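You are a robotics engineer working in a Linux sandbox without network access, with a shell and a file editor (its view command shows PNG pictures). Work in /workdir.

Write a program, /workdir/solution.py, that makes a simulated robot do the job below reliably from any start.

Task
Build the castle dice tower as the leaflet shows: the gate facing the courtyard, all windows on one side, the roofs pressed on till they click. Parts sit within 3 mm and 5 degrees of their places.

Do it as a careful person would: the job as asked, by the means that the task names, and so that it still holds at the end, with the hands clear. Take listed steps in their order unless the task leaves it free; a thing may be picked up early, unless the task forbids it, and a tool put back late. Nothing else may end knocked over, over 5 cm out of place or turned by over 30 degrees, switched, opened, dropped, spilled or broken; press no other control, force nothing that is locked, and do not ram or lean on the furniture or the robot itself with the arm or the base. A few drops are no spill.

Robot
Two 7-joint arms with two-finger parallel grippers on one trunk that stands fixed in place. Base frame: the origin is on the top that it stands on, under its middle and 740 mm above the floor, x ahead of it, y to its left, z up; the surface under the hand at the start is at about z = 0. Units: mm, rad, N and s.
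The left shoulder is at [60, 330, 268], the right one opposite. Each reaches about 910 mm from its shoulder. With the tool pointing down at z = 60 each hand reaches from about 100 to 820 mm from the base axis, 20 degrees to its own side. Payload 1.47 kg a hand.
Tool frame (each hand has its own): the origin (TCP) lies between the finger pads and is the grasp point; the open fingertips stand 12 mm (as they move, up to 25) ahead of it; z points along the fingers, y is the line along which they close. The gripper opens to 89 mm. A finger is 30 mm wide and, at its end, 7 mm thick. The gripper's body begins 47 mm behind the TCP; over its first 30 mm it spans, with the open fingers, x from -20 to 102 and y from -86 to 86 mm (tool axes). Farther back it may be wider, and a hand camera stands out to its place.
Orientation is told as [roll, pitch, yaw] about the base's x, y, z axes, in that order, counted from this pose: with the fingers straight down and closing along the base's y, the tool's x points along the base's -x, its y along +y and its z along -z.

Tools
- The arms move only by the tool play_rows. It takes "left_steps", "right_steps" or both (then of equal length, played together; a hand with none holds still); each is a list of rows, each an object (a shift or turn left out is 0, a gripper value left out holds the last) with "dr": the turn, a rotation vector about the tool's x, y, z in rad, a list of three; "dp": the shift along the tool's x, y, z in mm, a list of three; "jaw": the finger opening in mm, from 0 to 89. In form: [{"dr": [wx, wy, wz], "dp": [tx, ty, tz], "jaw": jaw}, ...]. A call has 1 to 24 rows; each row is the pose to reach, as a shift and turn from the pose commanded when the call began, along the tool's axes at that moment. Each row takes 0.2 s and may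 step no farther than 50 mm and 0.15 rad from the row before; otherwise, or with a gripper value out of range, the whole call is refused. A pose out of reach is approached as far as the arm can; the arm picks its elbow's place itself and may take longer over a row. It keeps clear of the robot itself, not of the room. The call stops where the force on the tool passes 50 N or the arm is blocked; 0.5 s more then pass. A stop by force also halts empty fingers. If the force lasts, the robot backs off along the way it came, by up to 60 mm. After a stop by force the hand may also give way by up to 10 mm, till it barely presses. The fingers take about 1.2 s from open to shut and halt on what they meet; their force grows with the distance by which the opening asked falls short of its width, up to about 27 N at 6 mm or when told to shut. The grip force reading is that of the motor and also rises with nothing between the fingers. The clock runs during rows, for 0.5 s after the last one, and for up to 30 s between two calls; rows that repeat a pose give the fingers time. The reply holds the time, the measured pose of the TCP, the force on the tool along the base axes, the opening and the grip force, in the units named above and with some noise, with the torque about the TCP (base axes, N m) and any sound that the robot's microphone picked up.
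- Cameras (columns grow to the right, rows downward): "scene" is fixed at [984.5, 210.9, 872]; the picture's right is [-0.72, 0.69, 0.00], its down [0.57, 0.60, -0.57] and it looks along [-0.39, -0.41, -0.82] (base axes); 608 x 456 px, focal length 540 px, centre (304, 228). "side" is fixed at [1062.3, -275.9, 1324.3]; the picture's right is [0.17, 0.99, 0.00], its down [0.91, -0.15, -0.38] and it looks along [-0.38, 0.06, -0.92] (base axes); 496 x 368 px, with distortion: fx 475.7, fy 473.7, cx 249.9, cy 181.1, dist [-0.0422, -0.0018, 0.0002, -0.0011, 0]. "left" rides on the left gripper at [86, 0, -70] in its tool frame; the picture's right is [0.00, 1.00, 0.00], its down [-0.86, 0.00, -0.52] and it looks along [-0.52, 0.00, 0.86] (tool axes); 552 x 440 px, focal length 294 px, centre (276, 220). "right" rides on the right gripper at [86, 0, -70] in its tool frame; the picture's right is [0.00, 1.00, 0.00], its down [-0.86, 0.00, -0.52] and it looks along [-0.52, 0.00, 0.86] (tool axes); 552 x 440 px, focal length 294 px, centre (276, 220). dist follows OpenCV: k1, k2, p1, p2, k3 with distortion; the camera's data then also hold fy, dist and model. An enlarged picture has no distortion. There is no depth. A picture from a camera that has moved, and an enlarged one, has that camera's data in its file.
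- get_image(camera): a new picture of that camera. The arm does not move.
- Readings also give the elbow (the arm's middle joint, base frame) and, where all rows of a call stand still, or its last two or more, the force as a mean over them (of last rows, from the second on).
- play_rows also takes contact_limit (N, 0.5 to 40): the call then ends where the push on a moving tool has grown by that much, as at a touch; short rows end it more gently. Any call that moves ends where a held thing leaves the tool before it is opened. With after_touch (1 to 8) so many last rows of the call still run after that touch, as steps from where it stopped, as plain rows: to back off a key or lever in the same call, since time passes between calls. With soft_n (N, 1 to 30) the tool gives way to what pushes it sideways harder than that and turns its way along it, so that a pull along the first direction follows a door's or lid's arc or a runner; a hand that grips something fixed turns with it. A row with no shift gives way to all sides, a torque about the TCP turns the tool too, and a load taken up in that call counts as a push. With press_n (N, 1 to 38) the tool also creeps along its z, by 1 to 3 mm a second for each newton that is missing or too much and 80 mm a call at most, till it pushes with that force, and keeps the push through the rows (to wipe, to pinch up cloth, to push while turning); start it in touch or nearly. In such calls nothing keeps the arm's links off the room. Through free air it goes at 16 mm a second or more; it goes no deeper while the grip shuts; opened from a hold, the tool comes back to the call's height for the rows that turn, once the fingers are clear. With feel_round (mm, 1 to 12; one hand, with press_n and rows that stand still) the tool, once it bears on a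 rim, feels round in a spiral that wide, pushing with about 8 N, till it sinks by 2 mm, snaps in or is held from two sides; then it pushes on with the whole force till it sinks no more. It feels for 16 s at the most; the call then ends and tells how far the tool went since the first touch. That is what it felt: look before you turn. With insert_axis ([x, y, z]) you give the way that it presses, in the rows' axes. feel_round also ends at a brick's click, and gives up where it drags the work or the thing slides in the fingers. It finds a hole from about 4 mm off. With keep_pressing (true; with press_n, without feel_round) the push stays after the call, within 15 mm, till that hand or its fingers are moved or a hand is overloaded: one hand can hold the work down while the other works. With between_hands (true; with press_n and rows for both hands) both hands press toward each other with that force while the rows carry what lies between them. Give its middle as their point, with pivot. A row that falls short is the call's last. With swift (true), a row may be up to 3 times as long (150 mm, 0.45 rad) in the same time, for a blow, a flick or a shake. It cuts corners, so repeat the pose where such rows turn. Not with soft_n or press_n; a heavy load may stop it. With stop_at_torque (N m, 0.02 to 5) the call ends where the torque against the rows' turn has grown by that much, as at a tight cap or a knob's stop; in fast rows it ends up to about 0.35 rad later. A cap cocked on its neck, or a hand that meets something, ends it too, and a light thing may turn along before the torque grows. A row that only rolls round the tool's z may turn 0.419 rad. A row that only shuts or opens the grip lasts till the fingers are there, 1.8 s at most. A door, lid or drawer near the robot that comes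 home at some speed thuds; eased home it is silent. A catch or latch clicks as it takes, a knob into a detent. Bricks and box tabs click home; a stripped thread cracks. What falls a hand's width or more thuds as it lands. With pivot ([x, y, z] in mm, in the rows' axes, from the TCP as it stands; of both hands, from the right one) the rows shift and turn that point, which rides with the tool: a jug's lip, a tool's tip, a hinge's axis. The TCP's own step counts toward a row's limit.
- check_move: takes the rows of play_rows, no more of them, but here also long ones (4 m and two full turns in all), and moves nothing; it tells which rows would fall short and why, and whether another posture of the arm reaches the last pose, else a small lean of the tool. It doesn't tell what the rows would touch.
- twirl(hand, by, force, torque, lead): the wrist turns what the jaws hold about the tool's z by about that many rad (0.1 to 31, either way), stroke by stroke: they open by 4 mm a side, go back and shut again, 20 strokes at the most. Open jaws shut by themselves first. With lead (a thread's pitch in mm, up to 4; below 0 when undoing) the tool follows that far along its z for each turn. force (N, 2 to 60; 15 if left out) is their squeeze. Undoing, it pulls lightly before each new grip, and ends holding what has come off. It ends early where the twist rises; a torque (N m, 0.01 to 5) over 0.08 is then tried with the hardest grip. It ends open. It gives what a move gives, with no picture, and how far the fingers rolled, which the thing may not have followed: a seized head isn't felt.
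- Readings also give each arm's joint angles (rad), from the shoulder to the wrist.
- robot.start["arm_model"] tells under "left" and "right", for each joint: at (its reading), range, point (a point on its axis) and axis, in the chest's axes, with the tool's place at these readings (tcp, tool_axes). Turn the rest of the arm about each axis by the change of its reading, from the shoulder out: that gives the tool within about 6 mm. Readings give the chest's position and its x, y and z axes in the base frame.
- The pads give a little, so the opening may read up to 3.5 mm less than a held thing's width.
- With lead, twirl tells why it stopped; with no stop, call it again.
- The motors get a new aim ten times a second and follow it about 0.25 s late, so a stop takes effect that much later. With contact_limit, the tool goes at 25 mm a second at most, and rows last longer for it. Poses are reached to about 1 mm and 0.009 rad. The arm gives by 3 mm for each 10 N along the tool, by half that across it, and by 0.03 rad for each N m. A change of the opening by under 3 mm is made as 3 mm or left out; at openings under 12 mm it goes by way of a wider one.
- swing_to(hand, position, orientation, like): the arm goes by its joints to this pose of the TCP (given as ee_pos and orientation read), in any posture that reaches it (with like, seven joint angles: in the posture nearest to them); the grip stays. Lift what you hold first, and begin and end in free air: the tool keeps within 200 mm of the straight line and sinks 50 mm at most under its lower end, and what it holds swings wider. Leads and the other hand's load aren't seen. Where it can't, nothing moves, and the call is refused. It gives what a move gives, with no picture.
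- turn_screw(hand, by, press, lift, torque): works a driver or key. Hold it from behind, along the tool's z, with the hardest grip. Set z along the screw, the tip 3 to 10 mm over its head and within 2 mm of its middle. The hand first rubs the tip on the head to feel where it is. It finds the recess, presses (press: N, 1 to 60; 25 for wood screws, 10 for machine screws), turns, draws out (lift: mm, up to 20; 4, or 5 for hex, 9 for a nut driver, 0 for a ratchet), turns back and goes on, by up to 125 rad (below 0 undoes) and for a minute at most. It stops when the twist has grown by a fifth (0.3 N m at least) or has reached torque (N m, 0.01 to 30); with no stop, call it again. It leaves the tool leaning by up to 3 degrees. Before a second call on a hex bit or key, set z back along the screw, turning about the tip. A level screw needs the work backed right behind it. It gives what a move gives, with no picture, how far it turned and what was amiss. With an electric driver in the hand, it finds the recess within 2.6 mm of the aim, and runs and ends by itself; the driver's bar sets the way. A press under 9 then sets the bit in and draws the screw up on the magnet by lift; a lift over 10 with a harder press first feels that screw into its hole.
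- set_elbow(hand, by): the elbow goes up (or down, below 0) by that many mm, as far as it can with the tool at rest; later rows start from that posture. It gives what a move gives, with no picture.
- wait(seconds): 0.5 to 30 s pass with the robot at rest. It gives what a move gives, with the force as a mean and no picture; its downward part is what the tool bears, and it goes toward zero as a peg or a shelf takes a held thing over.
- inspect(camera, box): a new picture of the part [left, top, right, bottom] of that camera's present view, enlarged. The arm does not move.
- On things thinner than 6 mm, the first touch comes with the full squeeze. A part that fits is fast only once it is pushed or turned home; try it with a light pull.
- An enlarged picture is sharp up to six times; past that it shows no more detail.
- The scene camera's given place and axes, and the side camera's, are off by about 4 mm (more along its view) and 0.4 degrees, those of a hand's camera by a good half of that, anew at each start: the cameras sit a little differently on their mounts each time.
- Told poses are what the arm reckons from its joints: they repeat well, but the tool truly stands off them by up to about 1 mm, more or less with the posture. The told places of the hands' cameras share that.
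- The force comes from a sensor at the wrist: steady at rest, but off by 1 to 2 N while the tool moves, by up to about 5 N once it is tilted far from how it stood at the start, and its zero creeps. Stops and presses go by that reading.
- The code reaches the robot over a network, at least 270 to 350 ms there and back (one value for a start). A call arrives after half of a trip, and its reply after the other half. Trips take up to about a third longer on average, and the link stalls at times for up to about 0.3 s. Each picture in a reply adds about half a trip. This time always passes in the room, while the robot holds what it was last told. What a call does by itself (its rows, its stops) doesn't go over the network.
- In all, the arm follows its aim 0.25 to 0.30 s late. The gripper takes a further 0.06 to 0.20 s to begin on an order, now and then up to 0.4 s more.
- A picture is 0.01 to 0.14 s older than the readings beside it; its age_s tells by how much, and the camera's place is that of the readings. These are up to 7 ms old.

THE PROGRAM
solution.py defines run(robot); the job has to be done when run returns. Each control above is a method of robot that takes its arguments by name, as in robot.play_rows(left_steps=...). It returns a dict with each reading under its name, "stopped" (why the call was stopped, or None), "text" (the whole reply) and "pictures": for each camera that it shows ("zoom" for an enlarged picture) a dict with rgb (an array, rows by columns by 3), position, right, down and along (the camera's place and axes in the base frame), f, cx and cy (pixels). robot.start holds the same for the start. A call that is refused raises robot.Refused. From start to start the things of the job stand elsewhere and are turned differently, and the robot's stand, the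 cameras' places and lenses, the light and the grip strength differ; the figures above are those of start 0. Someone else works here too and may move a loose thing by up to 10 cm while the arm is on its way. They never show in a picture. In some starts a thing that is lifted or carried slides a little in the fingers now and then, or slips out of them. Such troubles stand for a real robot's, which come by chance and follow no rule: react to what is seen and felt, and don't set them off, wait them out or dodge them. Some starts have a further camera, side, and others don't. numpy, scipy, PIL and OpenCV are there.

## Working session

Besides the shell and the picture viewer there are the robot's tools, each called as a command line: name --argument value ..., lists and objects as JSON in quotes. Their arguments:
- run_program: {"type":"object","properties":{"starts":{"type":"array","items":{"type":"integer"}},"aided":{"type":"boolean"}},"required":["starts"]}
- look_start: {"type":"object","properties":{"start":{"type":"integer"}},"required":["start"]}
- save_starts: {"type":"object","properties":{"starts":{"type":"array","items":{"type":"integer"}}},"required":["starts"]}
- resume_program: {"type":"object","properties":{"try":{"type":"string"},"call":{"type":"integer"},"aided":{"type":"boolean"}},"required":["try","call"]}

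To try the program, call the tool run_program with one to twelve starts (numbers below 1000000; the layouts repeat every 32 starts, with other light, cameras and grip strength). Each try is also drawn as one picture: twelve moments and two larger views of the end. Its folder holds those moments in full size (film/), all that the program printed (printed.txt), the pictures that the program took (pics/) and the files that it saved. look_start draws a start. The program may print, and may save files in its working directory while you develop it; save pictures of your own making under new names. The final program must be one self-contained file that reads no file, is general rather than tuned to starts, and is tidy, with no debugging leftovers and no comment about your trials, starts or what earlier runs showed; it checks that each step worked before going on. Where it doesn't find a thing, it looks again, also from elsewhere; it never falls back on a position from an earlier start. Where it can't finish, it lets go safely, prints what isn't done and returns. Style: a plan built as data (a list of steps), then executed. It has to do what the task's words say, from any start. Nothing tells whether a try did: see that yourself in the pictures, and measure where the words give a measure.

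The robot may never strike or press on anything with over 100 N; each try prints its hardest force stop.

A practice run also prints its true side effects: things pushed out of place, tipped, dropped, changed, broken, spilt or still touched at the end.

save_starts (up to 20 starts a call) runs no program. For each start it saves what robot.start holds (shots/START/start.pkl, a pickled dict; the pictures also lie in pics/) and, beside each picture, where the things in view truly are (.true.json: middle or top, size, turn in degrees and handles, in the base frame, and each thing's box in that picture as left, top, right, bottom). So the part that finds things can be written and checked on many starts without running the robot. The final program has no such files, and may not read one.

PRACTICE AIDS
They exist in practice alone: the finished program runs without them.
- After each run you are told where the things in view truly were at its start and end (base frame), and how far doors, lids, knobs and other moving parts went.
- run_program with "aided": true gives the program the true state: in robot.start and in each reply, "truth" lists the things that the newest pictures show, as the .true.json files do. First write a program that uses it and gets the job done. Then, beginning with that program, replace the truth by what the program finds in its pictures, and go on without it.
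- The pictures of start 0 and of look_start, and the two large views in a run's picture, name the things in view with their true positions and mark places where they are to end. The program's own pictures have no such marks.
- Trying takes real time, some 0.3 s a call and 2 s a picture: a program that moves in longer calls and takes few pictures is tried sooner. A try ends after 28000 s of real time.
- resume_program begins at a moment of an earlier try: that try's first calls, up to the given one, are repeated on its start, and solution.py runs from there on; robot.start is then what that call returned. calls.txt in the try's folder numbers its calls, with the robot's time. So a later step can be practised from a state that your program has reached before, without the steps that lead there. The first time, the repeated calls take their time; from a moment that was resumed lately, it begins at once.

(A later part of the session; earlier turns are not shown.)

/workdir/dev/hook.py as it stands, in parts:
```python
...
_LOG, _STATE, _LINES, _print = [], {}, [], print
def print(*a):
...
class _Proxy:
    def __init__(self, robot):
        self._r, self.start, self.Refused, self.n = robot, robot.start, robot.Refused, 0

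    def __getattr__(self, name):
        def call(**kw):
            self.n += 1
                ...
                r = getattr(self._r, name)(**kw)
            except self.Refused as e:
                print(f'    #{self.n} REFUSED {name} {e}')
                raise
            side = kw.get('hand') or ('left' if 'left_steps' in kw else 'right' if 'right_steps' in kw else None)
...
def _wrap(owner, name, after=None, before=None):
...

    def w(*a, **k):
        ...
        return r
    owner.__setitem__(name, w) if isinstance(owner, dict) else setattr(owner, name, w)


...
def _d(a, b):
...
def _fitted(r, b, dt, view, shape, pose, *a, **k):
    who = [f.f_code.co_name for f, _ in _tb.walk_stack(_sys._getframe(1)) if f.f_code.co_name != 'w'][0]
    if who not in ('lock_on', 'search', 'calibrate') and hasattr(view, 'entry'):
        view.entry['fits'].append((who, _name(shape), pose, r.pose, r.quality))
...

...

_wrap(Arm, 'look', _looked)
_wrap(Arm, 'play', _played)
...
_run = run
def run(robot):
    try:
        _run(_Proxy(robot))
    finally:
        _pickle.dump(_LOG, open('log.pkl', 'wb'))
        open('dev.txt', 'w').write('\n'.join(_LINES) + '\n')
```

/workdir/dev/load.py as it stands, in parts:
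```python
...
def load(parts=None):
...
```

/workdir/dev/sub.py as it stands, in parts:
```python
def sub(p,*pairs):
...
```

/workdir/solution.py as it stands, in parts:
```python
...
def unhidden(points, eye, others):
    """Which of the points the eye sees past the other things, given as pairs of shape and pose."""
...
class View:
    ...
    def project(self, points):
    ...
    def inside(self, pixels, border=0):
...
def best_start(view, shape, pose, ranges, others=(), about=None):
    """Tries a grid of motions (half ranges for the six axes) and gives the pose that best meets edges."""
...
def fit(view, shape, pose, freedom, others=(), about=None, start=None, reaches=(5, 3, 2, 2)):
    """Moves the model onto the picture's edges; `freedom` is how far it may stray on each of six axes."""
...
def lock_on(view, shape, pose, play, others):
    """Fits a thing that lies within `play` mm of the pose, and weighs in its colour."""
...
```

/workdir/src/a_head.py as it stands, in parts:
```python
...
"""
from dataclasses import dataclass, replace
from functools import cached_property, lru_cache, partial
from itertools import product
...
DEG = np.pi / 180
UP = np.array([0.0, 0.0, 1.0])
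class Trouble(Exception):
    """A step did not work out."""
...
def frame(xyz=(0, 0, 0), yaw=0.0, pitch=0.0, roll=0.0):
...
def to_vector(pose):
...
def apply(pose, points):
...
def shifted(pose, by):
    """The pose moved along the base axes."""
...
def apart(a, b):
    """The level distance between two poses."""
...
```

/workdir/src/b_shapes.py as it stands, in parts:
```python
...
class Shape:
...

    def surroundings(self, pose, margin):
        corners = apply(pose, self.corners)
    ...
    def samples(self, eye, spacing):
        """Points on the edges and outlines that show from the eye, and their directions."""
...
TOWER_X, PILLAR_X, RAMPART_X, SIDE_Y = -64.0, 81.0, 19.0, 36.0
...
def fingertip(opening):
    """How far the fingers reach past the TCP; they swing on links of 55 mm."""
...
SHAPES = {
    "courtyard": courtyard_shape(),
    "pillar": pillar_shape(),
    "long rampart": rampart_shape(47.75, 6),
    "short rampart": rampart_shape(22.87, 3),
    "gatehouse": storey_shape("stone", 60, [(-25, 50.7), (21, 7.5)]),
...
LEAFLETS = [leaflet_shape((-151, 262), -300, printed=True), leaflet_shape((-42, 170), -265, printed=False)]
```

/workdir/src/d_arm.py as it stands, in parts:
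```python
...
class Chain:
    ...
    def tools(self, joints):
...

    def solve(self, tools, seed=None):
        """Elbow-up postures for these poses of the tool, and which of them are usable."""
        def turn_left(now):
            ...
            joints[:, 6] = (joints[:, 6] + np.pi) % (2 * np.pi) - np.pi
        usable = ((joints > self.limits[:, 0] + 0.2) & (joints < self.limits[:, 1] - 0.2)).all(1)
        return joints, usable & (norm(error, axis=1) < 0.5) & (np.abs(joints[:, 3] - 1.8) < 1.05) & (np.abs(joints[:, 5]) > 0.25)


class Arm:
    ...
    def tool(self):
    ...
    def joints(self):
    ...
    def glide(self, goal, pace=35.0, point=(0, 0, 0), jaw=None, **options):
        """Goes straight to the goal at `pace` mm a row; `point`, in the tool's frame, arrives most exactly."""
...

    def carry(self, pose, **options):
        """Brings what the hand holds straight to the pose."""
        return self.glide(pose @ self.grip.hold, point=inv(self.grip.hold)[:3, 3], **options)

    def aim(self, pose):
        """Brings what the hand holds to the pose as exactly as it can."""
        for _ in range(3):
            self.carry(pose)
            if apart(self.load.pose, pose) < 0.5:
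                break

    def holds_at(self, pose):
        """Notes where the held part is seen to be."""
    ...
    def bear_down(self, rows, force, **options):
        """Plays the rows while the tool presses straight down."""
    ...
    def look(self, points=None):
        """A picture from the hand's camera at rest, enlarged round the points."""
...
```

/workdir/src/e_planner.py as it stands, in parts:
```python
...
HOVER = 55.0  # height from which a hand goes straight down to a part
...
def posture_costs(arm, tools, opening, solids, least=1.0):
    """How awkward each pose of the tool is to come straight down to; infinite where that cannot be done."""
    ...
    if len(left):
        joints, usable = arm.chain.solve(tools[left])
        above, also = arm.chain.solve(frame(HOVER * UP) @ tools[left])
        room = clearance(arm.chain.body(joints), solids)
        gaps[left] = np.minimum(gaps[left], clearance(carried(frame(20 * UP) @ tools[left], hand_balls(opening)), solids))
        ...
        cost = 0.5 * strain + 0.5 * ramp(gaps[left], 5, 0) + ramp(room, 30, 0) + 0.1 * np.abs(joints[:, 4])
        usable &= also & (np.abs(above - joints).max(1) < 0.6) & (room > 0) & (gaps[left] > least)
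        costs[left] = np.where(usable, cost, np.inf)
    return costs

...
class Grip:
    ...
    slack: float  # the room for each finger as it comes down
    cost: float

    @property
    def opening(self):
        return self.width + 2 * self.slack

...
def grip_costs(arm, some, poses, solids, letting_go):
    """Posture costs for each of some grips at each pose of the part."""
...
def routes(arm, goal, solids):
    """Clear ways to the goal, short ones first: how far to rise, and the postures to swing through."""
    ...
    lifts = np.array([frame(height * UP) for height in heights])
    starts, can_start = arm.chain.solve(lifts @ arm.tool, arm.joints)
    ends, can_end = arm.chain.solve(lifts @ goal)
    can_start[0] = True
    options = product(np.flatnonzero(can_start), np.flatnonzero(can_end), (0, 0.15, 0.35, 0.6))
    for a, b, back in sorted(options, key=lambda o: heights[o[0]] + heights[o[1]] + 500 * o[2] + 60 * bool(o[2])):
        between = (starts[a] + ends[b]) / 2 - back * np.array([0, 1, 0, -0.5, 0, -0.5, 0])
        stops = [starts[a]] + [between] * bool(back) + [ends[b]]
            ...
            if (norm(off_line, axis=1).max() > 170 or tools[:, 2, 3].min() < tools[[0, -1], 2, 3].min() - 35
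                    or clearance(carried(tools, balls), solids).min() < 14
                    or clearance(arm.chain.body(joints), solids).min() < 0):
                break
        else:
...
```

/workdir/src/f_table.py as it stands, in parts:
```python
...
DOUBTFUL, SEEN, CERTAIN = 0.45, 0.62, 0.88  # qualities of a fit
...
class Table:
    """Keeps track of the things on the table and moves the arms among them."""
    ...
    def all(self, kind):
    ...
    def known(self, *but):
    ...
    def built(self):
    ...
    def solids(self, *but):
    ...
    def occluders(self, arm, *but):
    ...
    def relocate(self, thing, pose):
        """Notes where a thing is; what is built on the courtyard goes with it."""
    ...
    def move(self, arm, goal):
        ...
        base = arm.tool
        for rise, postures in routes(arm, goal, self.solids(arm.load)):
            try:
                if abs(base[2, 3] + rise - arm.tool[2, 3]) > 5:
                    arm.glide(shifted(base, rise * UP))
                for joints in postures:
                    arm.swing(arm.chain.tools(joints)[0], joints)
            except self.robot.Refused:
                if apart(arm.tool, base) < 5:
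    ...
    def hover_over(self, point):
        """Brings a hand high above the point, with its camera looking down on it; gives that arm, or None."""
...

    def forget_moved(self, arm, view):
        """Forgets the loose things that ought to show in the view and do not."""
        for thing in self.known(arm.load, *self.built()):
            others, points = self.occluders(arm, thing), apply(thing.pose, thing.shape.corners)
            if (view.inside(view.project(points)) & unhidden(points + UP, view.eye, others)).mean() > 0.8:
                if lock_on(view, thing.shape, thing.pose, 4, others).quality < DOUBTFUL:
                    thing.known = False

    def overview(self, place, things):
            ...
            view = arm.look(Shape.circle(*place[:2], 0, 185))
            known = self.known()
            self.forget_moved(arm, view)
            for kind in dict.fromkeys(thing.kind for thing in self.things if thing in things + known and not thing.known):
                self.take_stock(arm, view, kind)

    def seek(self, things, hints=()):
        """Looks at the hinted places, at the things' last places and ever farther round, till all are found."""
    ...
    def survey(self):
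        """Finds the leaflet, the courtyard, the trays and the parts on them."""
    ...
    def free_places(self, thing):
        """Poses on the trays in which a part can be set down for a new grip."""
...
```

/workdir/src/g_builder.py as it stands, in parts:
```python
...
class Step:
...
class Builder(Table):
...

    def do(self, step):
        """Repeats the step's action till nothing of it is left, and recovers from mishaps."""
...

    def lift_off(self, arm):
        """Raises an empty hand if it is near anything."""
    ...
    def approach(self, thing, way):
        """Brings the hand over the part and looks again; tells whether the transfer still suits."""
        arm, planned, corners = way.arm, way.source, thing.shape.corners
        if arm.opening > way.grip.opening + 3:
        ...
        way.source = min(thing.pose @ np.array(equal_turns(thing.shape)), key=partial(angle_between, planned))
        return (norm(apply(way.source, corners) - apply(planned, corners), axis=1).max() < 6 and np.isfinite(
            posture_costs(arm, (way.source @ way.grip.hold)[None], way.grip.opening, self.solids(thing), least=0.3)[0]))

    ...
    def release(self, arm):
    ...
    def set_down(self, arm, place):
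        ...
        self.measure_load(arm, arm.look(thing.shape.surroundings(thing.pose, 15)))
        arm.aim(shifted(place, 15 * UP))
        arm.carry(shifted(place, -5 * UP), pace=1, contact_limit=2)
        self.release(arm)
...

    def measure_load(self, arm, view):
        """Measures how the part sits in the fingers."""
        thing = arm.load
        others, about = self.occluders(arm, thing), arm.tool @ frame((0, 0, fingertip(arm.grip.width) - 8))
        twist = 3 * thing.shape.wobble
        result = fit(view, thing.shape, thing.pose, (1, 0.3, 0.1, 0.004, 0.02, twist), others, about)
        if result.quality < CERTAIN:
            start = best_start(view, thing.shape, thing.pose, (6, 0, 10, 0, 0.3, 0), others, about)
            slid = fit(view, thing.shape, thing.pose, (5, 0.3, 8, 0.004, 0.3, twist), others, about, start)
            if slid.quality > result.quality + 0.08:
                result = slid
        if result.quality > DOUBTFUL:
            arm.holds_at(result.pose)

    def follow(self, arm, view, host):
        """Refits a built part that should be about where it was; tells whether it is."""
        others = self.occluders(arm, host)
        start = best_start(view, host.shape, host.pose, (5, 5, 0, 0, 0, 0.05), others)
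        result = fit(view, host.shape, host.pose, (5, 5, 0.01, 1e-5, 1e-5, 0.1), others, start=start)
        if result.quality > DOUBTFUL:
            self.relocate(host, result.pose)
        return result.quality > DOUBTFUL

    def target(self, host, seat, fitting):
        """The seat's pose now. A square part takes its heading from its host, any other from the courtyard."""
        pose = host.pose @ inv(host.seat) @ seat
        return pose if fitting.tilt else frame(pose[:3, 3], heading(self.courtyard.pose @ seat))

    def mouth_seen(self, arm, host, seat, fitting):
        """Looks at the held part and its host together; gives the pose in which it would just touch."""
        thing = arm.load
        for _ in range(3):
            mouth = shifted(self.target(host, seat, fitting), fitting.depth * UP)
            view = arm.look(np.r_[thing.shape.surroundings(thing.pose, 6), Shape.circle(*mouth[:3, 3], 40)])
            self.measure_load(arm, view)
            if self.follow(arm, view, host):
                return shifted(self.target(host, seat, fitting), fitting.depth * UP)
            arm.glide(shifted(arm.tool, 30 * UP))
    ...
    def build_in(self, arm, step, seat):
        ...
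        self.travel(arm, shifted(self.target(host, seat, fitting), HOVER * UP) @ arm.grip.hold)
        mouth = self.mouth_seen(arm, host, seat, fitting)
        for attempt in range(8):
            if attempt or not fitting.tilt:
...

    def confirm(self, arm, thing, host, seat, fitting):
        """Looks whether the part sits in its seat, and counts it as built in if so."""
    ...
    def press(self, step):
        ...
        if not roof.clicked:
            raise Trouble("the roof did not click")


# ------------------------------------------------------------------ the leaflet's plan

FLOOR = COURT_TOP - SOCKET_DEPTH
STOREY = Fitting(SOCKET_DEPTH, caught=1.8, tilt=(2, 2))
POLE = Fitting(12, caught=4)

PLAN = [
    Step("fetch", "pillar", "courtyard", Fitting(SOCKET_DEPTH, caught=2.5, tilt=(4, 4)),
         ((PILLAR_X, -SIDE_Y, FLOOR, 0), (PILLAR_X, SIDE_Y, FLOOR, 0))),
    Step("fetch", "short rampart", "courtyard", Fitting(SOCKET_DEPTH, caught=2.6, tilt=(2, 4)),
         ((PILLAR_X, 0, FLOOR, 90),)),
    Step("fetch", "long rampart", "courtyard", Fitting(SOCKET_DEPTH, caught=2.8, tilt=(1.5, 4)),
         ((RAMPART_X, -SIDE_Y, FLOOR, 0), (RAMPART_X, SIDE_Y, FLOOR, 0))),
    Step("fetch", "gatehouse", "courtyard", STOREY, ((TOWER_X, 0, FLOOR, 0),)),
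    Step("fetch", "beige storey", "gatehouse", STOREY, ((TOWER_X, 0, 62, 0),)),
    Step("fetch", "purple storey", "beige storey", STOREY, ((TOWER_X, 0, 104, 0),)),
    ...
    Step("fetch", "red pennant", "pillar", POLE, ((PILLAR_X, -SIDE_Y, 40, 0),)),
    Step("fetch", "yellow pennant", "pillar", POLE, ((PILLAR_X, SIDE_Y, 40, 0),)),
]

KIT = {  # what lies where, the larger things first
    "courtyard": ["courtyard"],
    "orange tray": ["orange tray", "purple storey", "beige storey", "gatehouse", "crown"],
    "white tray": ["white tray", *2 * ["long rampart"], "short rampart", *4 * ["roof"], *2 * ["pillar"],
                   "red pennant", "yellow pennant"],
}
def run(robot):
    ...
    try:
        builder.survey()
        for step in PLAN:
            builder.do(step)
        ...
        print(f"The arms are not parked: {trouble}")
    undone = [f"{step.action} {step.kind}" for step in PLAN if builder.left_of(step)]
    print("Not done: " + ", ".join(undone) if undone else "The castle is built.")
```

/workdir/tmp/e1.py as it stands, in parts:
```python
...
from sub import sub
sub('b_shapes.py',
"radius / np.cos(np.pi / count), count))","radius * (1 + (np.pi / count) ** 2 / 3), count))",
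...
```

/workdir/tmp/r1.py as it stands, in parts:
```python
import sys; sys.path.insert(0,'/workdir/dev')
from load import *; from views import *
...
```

```bash
cd /workdir && cat > tmp/e2.py <<'E'
import sys; sys.path.insert(0,'/workdir/dev')
from sub import sub
sub('a_head.py',"from dataclasses import dataclass, replace\n","from collections import Counter\nfrom dataclasses import dataclass, replace\n")
sub('d_arm.py',
'''    def solve(self, tools, seed=None):
        """Elbow-up postures for these poses of the tool, and which of them are usable."""''',
'''    def solve(self, tools, seed=None):
        """Elbow-up postures for these poses of the tool, and how far each keeps off limits and stretched joints."""''',
'''        usable = ((joints > self.limits[:, 0] + 0.2) & (joints < self.limits[:, 1] - 0.2)).all(1)
        return joints, usable & (norm(error, axis=1) < 0.5) & (np.abs(joints[:, 3] - 1.8) < 1.05) & (np.abs(joints[:, 5]) > 0.25)
''','''        leeway = np.c_[joints - self.limits[:, 0], self.limits[:, 1] - joints,
                       1.25 - np.abs(joints[:, 3] - 1.8), np.abs(joints[:, 5]) - 0.05]
        return joints, np.where(norm(error, axis=1) < 0.5, leeway.min(1), -1)
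''',
'''    def carry(self, pose, **options):
        """Brings what the hand holds straight to the pose."""
        return self.glide(pose @ self.grip.hold, point=inv(self.grip.hold)[:3, 3], **options)

    def aim(self, pose):
        """Brings what the hand holds to the pose as exactly as it can."""
        for _ in range(3):
            self.carry(pose)
            if apart(self.load.pose, pose) < 0.5:
                break
''','''    def carry(self, pose, pace=5.0, force=4.0):
        """Brings what the hand holds straight to the pose; tells whether it got there without a touch."""
        point = inv(self.grip.hold)[:3, 3]
        return not self.glide(pose @ self.grip.hold, pace, point, contact_limit=force)["stopped"]

    def aim(self, pose, within=0.5):
        """Like `carry`, but corrects what is left over."""
        for _ in range(3):
            if not self.carry(pose):
                return False
            if apart(self.load.pose, pose) < within:
                break
        return True
''')
sub('e_planner.py',
'''        joints, usable = arm.chain.solve(tools[left])
        above, also = arm.chain.solve(frame(HOVER * UP) @ tools[left])
''','''        joints, leeway = arm.chain.solve(tools[left])
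        above, leeway_above = arm.chain.solve(frame(HOVER * UP) @ tools[left])
''',
'''        usable &= also & (np.abs(above - joints).max(1) < 0.6) & (room > 0) & (gaps[left] > least)
        costs[left] = np.where(usable, cost, np.inf)
''','''        usable = (np.minimum(leeway, leeway_above) > 0.2) & (np.abs(above - joints).max(1) < 0.6)
        costs[left] = np.where(usable & (room > 0) & (gaps[left] > least), cost, np.inf)
''',
'''    cost: float

    @property
    def opening''','''    cost: float
    felt: bool = False  # whether a touch has told how deep the part sits in the fingers

    @property
    def opening''',
'''    starts, can_start = arm.chain.solve(lifts @ arm.tool, arm.joints)
    ends, can_end = arm.chain.solve(lifts @ goal)
    can_start[0] = True
    options = product(np.flatnonzero(can_start), np.flatnonzero(can_end), (0, 0.15, 0.35, 0.6))
    for a, b, back in sorted(options, key=lambda o: heights[o[0]] + heights[o[1]] + 500 * o[2] + 60 * bool(o[2])):
''','''    starts, start_leeway = arm.chain.solve(lifts @ arm.tool, arm.joints)
    ends, end_leeway = arm.chain.solve(lifts @ goal)
    options = list(product(np.flatnonzero((start_leeway > 0.08) | (heights == 0)), np.flatnonzero(end_leeway > 0.08),
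                           (0, 0.15, 0.35, 0.6)))
    options.sort(key=lambda o: heights[o[0]] + heights[o[1]] + 500 * o[2] + 60 * bool(o[2]))
    for margin, (a, b, back) in product((14, 6), options):
''',
"solids).min() < 14\n","solids).min() < margin\n",
"solids).min() < 0):\n                break","solids).min() < margin - 14):\n                break")
sub('f_table.py',
'''        for rise, postures in routes(arm, goal, self.solids(arm.load)):
            try:
                if abs(base[2, 3] + rise - arm.tool[2, 3]) > 5:
                    arm.glide(shifted(base, rise * UP))
''','''        for rise, postures in routes(arm, goal, self.solids(arm.load)):
            try:
                if base[2, 3] + rise < arm.tool[2, 3] - 5:
                    continue
                if base[2, 3] + rise > arm.tool[2, 3] + 5:
                    arm.glide(shifted(base, rise * UP))
''',
'''    def forget_moved(self, arm, view):
        """Forgets the loose things that ought to show in the view and do not."""
        for thing in self.known(arm.load, *self.built()):
            others, points = self.occluders(arm, thing), apply(thing.pose, thing.shape.corners)
            if (view.inside(view.project(points)) & unhidden(points + UP, view.eye, others)).mean() > 0.8:
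                if lock_on(view, thing.shape, thing.pose, 4, others).quality < DOUBTFUL:
                    thing.known = False
''','''    def is_gone(self, arm, view, thing):
        """Whether the thing ought to show in the view, and shows neither there nor in a closer picture."""
        shape, others = thing.shape, self.occluders(arm, thing)
        points = apply(thing.pose, shape.samples(apply(inv(thing.pose), view.eye), shape.radius / 10)[0])
        if (view.inside(view.project(points)) & unhidden(points, view.eye, others)).mean() < 0.65:
            return False
        if lock_on(view, shape, thing.pose, 3, others).quality > SEEN:
            return False
        return lock_on(arm.look(shape.surroundings(thing.pose, 15)), shape, thing.pose, 3, others).quality < DOUBTFUL
''',
'''            known = self.known()
            self.forget_moved(arm, view)
''','''            known = self.known()
            for thing in self.known(arm.load, *self.built()):
                thing.known = not self.is_gone(arm, view, thing)
''')
s=open('/workdir/src/g_builder.py').read()
a=s.index('    def do(self, step):'); b=s.index('    def lift_off')
s=s[:a]+'''    checked = False  # whether the castle was looked over since it was last worked on

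    def work_off(self, plan):
        """Keeps at the first step that is not done, and recovers from mishaps."""
        mishaps = Counter()
        for _ in range(80):
            step = next((step for step in plan if self.left_of(step)), None)
            if step is None or mishaps[step] > 7:
                return
            self.checked = False
            if not self.attempt(getattr(self, step.action), step):
                mishaps[step] += 1
                for arm in self.arms:
                    self.attempt(self.let_go, arm)
                if self.built() and not any(arm.load for arm in self.arms):
                    self.attempt(self.check)

    def attempt(self, action, *arguments):
        try:
            action(*arguments)
        except (Trouble, self.robot.Refused) as trouble:
            print(f"{action.__name__}: {trouble}")
            return False
        return True

    def left_of(self, step):
        """What a step still has to do: the empty seats, the roofs that have not clicked, or the last look."""
        if step.action == "check":
            return not self.checked
        if step.action == "press":
            return [thing for thing in self.all(step.kind) if not thing.clicked]
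        taken = [thing.seat for thing in self.all(step.kind) if thing.seat is not None]
        seats = [frame(seat[:3], seat[3] * DEG) for seat in step.seats]
        return [seat for seat in seats if all(apart(seat, other) > 1 for other in taken)]

    def let_go(self, arm):
        """Sets down what the hand still holds, where it came from unless that is a tight holder, and lifts it."""
        if arm.load:
            arm.glide(shifted(arm.tool, HOVER * UP))
            places = self.free_places(arm.load) if arm.load.shape.holder else []
            costs = grip_costs(arm, [arm.grip], places + [arm.origin], self.solids(arm.load), letting_go=True)[0]
            costs[-1] = 100
            self.set_down(arm, (places + [arm.origin])[np.argmin(costs + 0.005 * np.arange(len(costs)))])
        self.lift_off(arm)

'''+s[b:]
a=s.index('    def measure_load'); b=s.index('    def target')
s=s[:a]+'''    def measure_load(self, arm, view):
        """Measures how the part sits in the fingers; that it has slid is believed only on good evidence."""
        shape, pose = arm.load.shape, arm.load.pose
        others, about = self.occluders(arm, arm.load), arm.tool @ frame((0, 0, fingertip(arm.grip.width) - 8))
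        near = partial(best_start, view, shape, others=others, about=about)
        depth, twist = 0.1 if shape.turns or arm.grip.felt else 0.5, 3 * shape.wobble
        start = near(pose, (3, 0, 0, 0, 0.02, 0))
        best = fit(view, shape, pose, (1.5, 0.3, depth, 0.004, 0.02, twist), others, about, start)
        for pitch in np.linspace(-0.32, 0.32, 9) if best.quality < 0.8 else ():
            start = near(about @ frame(pitch=pitch) @ inv(about) @ pose, (7, 0, 9, 0, 0.04, 0))
            start = near(start, (2, 0, 2, 0, 0.04, 0))
            slid = fit(view, shape, pose, (5, 0.3, 8, 0.004, 0.3, twist), others, about, start)
            slid.quality -= 0.1 + 0.008 * shape.farthest(pose, slid.pose)
            best = max(best, slid, key=lambda result: result.quality)
        if best.quality > DOUBTFUL:
            arm.holds_at(best.pose)

    def feel_load(self, arm, mouth, fitting):
        """Takes a touch on the rim as a measure of how far from the camera the part is held."""
        pose = arm.load.pose
        height = apply(pose, arm.load.shape.corners)[:, 2].min() - mouth[2, 3]
        error = height - np.clip(height, -np.inf if fitting.tilt else -1.2, 0.3)
        ray = pose[:3, 3] - (arm.tool @ arm.mount)[:3, 3]
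        if 0 < abs(error) < 8 and abs(ray[2]) > 0.35 * norm(ray):
            arm.holds_at(shifted(pose, -ray * error / ray[2]))
            arm.grip = replace(arm.grip, felt=True)

    def follow(self, arm, view, host):
        """Refits a built part that should be about where it was; tells whether it is."""
        others = self.occluders(arm, host)
        start = best_start(view, host.shape, host.pose, (5, 5, 0, 0, 0, 0.05), others)
        result = fit(view, host.shape, host.pose, (5, 5, 0.3, 1e-5, 1e-5, 0.1), others, start=start)
        if result.quality > DOUBTFUL:
            self.relocate(host, result.pose)
        return result.quality > DOUBTFUL

'''+s[b:]
a=s.index('        mouth = self.mouth_seen(arm, host, seat, fitting)\n        for attempt'); b=s.index('    def confirm')
s=s[:a]+'''        for attempt in range(4 if fitting.tilt else 8):
            if fitting.tilt or not attempt:
                mouth = self.mouth_seen(arm, host, seat, fitting)
            if not fitting.tilt:
                arm.carry(shifted(mouth, 8 * UP))
                mouth = self.mouth_seen(arm, host, seat, fitting)
            if (self.dip_in if fitting.tilt else self.drop_in)(arm, mouth, fitting, attempt):
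                break
            self.feel_load(arm, mouth, fitting)
            arm.glide(shifted(arm.tool, (45 if fitting.tilt else 8) * UP), pace=8)
        else:
            raise Trouble(f"the {thing.kind} does not go into its place")
        self.release(arm)
        self.confirm(arm, thing, host, seat, fitting)

    def dip_in(self, arm, mouth, fitting, attempt):
        """Dips a square part's low corner into the socket, slides it till it drops in and sets it upright."""
        side = (-1) ** (len(self.built()) + attempt)
        along, across = side * DEG * np.array(fitting.tilt)
        start = mouth @ frame((-1.5 * side, -1.5 * side, 0), pitch=along, roll=-across)
        if not (arm.carry(shifted(start, 20 * UP)) and arm.aim(shifted(start, 7 * UP), within=0.7)):
            return False
        arm.carry(shifted(start, -8 * UP), pace=1, force=fitting.force)
        for slides in range(5):
            if mouth[2, 3] - arm.load.pose[2, 3] > fitting.caught:
                break
            if slides == 4 or arm.load.pose[2, 3] > mouth[2, 3] + 3.5:
                return False
            shift = np.round((inv(arm.tool) @ mouth)[:3, :3] @ (side, side, 0))
            arm.bear_down([{"dp": [0, 0, 0]}] + [{"dp": shift.tolist()}] * 5, 3)
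        turn = to_vector(inv(arm.tool) @ mouth @ arm.grip.hold)[3:]
        arm.bear_down([{"dr": (turn * min(1, k / 6)).tolist()} for k in range(1, 11)], 4,
                      pivot=inv(arm.grip.hold)[:3, 3].tolist())
        return mouth[2, 3] - arm.load.pose[2, 3] > 3

    def drop_in(self, arm, mouth, fitting, attempt):
        """Lowers a round part straight onto its peg or into its hole; later attempts aim a little aside."""
        aside = frame(yaw=attempt * np.pi / 2)[:3, 0] * 0.25 * max(0, attempt - 1)
        if not arm.aim(shifted(mouth, aside + 4 * UP)):
            return False
        arm.carry(shifted(mouth, aside - (fitting.depth + 4) * UP), pace=1, force=fitting.force)
        return mouth[2, 3] - arm.load.pose[2, 3] > fitting.caught

'''+s[b:]
s=s.replace('''            raise Trouble("the roof did not click")
''','''            raise Trouble("the roof did not click")

    def check(self, step=None):
        """Looks the castle over; a part that has left its seat counts as loose again."""
        self.seek([self.courtyard])
        arm = self.hover_over(self.courtyard.middle)
        if arm is None:
            raise Trouble("no hand gets above the castle")
        view = arm.look(np.concatenate([apply(part.pose, part.shape.corners) for part in [self.courtyard] + self.built()]))
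        if not self.follow(arm, view, self.courtyard):
            self.courtyard.known = False
            raise Trouble("the courtyard is not where it was")
        for part in sorted(self.built(), key=lambda part: -part.seat[2, 3]):
            if self.is_gone(arm, view, part):
                print(f"check: a {part.kind} has left its seat")
                part.seat, part.known, part.clicked = None, False, False
        self.checked = True
''')
s=s.replace('''((PILLAR_X, SIDE_Y, 40, 0),)),
]''','''((PILLAR_X, SIDE_Y, 40, 0),)),
    Step("check", "castle"),
]''')
a=s.index('    try:\n        builder.survey()'); b=s.index('    undone =')
s=s[:a]+'''    if builder.attempt(builder.survey):
        builder.work_off(PLAN)
    builder.attempt(builder.park)
'''+s[b:]
s=s.replace("arm.carry(shifted(place, -5 * UP), pace=1, contact_limit=2)","arm.carry(shifted(place, -5 * UP), pace=1, force=2)")
s=s.replace('''        arm.aim(shifted(place, 15 * UP))
        arm.carry(shifted(place, -5 * UP), pace=1, force=2)''','''        if arm.aim(shifted(place, 15 * UP), within=0.5 if thing.shape.holder else 2):
            arm.carry(shifted(place, -5 * UP), pace=1, force=2)''')
s=s.replace("arm, planned, corners = way.arm, way.source, thing.shape.corners","arm, planned = way.arm, way.source")
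s=s.replace('''        return (norm(apply(way.source, corners) - apply(planned, corners), axis=1).max() < 6 and np.isfinite(
            posture_costs(arm, (way.source @ way.grip.hold)[None], way.grip.opening, self.solids(thing), least=0.3)[0]))''',
'''        cost = posture_costs(arm, (way.source @ way.grip.hold)[None], way.grip.opening, self.solids(thing), least=0.3)
        return thing.shape.farthest(way.source, planned) < 6 and np.isfinite(cost[0])''')
open('/workdir/src/g_builder.py','w').write(s)
sub('b_shapes.py','''    def surroundings(self''','''    def farthest(self, one, other):
        """How far any corner moves between two poses."""
        return norm(apply(one, self.corners) - apply(other, self.corners), axis=1).max()

    def surroundings(self''')
E
python tmp/e2.py && python - <<'E'
p='/workdir/dev/hook.py'; s=open(p).read()
s=s.replace("""            except self.Refused as e:
                print(f'    #{self.n} REFUSED {name} {e}')""","""            except self.Refused as e:
                self.n -= 1
                print(f'    #{self.n} REFUSED {name} {e}')""")
s=s.replace("robot.Refused, 0\n","robot.Refused, _STATE.get('n', 0)\n")
s=s.replace("if who not in ('lock_on', 'search', 'calibrate')","if who == 'measure_load' and a[0][0] > 4:\n        _STATE.setdefault('wide', []).append(r)\n        if len(_STATE['wide']) < 9:\n            return\n        r = max(_STATE['wide'], key=lambda x: x.quality + (x is r) * -(0.1 + 0.008 * shape.farthest(pose, r.pose)))\n        _STATE['wide'] = []\n        print(f'      wide q{r.quality:.2f} {_d(pose, r.pose)}')\n    elif who not in ('lock_on', 'search', 'calibrate')")
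s=s.replace("_wrap(Arm, 'look', _looked)","""def _snapshot(table, step=None):
    holder = lambda shape: next((k for k, s in SHAPES.items() if s.holder is shape), None)
    lens = lambda v: dict(f=v.f, cx=v.centre[0] + .5, cy=v.centre[1] + .5, size=v.size, mat=v.mat)
    _SNAPS[table.robot.n] = dict(n=table.robot.n, things=[dict(vars(t)) for t in table.things], arm_model=table.robot.start['arm_model'],
                                 fixtures=[(holder(s), p) for s, p in table.fixtures[1:]], leaflet=(LEAFLETS.index(table.leaflet[0]), table.leaflet[1]),
                                 arms=[(a.mount, lens(a.lens)) for a in table.arms])
    print(f'   snapshot {table.robot.n}')


def _restore(table, snap):
    for t, d in zip(table.things, snap['things']):
        vars(t).update(d)
    table.fixtures[1:] = [(SHAPES[k].holder, p) for k, p in snap['fixtures']]
    table.leaflet = LEAFLETS[snap['leaflet'][0]], snap['leaflet'][1]
    for a, (mount, lens) in zip(table.arms, snap['arms']):
        a.mount, a.lens.mat, a.settled = mount, lens['mat'], False


_SNAPS = {}
for _n in ('fetch', 'press'):
    _wrap(Builder, _n, None, _snapshot)
_wrap(Arm, 'holds_at', None, lambda arm, pose: print(f'      holds {_d(arm.load.pose, pose)} in tool {(inv(arm.tool) @ pose)[:3, 3]}'))
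_wrap(Arm, 'look', _looked)""")
s=s.replace("    owner.__setitem__(name, w) if","    w.__name__ = name\n    owner.__setitem__(name, w) if")
s=s.replace("""    try:
        _run(_Proxy(robot))
    finally:
""","""    snap = globals().get('_RESUME')
    if snap:
        _STATE['n'] = snap['n']
    proxy = _Proxy(robot)
    if snap:
        pictures = {side: dict(lens, rgb=np.zeros((*lens['size'][::-1], 3), 'u1'), position=np.zeros(3), right=(1, 0, 0), down=(0, 1, 0), along=(0, 0, 1))
                    for side, (_, lens) in zip(('left', 'right'), snap['arms'])}
        proxy.start = dict(robot.start, arm_model=snap['arm_model'], pictures=pictures)
        if 'left_ee_pos' not in proxy.start:
            proxy.start = dict(proxy.wait(seconds=0.5), arm_model=snap['arm_model'], pictures=pictures)
        Table.survey = lambda table: _restore(table, snap)
    try:
        _run(proxy)
    finally:
        _pickle.dump(_SNAPS, open('snaps.pkl', 'wb'))
""")
open(p,'w').write(s)
E
cat > dev/resume.py <<'E'
"""resume.py RUN n [extra.py]: builds solution.py that starts from the snapshot at call n"""
import sys,pickle,subprocess
snap=pickle.load(open(f'/workdir/runs/{sys.argv[1]}/snaps.pkl','rb'))[int(sys.argv[2])]
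open('/workdir/tmp/resume_extra.py','w').write(f'\n_RESUME = _pickle.loads({pickle.dumps(snap)!r})\n'+(open(sys.argv[3]).read() if len(sys.argv)>3 else ''))
subprocess.run(['/workdir/dev/mk.sh','tmp/resume_extra.py'])
E
cat > tmp/mksnap.py <<'E'
import sys; sys.path.insert(0,'/workdir/dev')
from load import *; from views import *
import numpy as np
M=load('abcdefg')
for run,s,i,n in(('014_start0',0,43,253),('014_start26',26,87,475)):
    L=pickle.load(open(f'runs/{run}/log.pkl','rb')); e=L[i]; st=start(s)
    things=[dict(kind=k,home=h,pose=None,known=False,seat=None,clicked=False) for h,ks in M.KIT.items() for k in ks]
    for k,p,seat,_ in e['things']:
        t=next(t for t in things if t['kind']==k and not t['known']); t.update(pose=p,known=True,seat=seat)
    fx=[(k,p) for k,p,_,_ in L[11+(s==26)]['things'] if M.SHAPES[k].holder]
    arms=[]
    for side in('left','right'):
        x=next(x for x in L if x['side']==side); pic=st['pictures'][side]
        arms.append((M.inv(x['tool'])@x['pose'],dict(f=pic['f'],cx=pic['cx'],cy=pic['cy'],size=np.array(pic['rgb'].shape[1::-1]),mat=x['mat'])))
    pickle.dump({n:dict(n=n,things=things,arm_model=st['arm_model'],fixtures=fx,leaflet=(0,e['leaflet']),arms=arms)},open(f'runs/{run}/snaps.pkl','wb'))
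    print([(t['kind'],t['known']) for t in things if not t['known']])
E
python tmp/mksnap.py; grep -n "#47[0-9]" runs/014_start26/dev.txt | cut -c1-80; grep -c REFUSED <(sed '/#475 /q' runs/014_start26/dev.txt); python dev/resume.py 014_start0 253
```

```text
[]
[]
811:    #470 t840 r play_ dip_in<build_in n6 {'press_n': 3} p[ 542.4 -139.8  178
813:    #471 t843 r play_ dip_in<build_in n10 {'press_n': 4} p[ 542.9 -138.9  17
816:    #472 t845 r play_ jaw<release n1  p[ 542.8 -139.   176.6] F[-0.4  0.3  0
817:    #473 t847 r play_ release<build_in n4  p[ 543.7 -138.8  229.5] F[-0.3  0
818:    #475 look 86 confirm
822:    #476 t860 r play_ jaw<approach n1  p[ 543.7 -138.9  229.3] F[-0.4  0.1 -
823:    #477 t862 r play_ move<travel n3  p[ 543.  -139.5  259.9] F[-0.2  0.1 -0
824:    #478 t864 r swing move<travel n1  p[496.5 102.1  89.7] F[-0.8  0.2 -0.2]
0
```

```bash
cd /workdir && ls && ls runs && wc -l src/* && cat dev/mk.sh && cat dev/resume.py
```

```text
dev
pics
runs
shots
solution.py
src
start0
tmp
002_start1
004_start2
005_start2
006_start0
007_start2
008_start2
009_start0
010_start0
011_start0
012_start1
012_start10
012_start14
012_start25
012_start3
012_start9
013_start0
013_start26
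014_start0
014_start26
   82 src/a_head.py
  347 src/b_shapes.py
  362 src/c_vision.py
  207 src/d_arm.py
  164 src/e_planner.py
  242 src/f_table.py
  359 src/g_builder.py
 1763 total
#!/bin/bash
cd /workdir; if [ "$1" = final ]; then cat src/*.py > solution.py; else cat src/*.py dev/hook.py $1 > solution.py; fi
python -c "import solution" && python -m pyflakes solution.py 2>/dev/null | head
"""resume.py RUN n [extra.py]: builds solution.py that starts from the snapshot at call n"""
import sys,pickle,subprocess
snap=pickle.load(open(f'/workdir/runs/{sys.argv[1]}/snaps.pkl','rb'))[int(sys.argv[2])]
open('/workdir/tmp/resume_extra.py','w').write(f'\n_RESUME = _pickle.loads({pickle.dumps(snap)!r})\n'+(open(sys.argv[3]).read() if len(sys.argv)>3 else ''))
subprocess.run(['/workdir/dev/mk.sh','tmp/resume_extra.py'])
```

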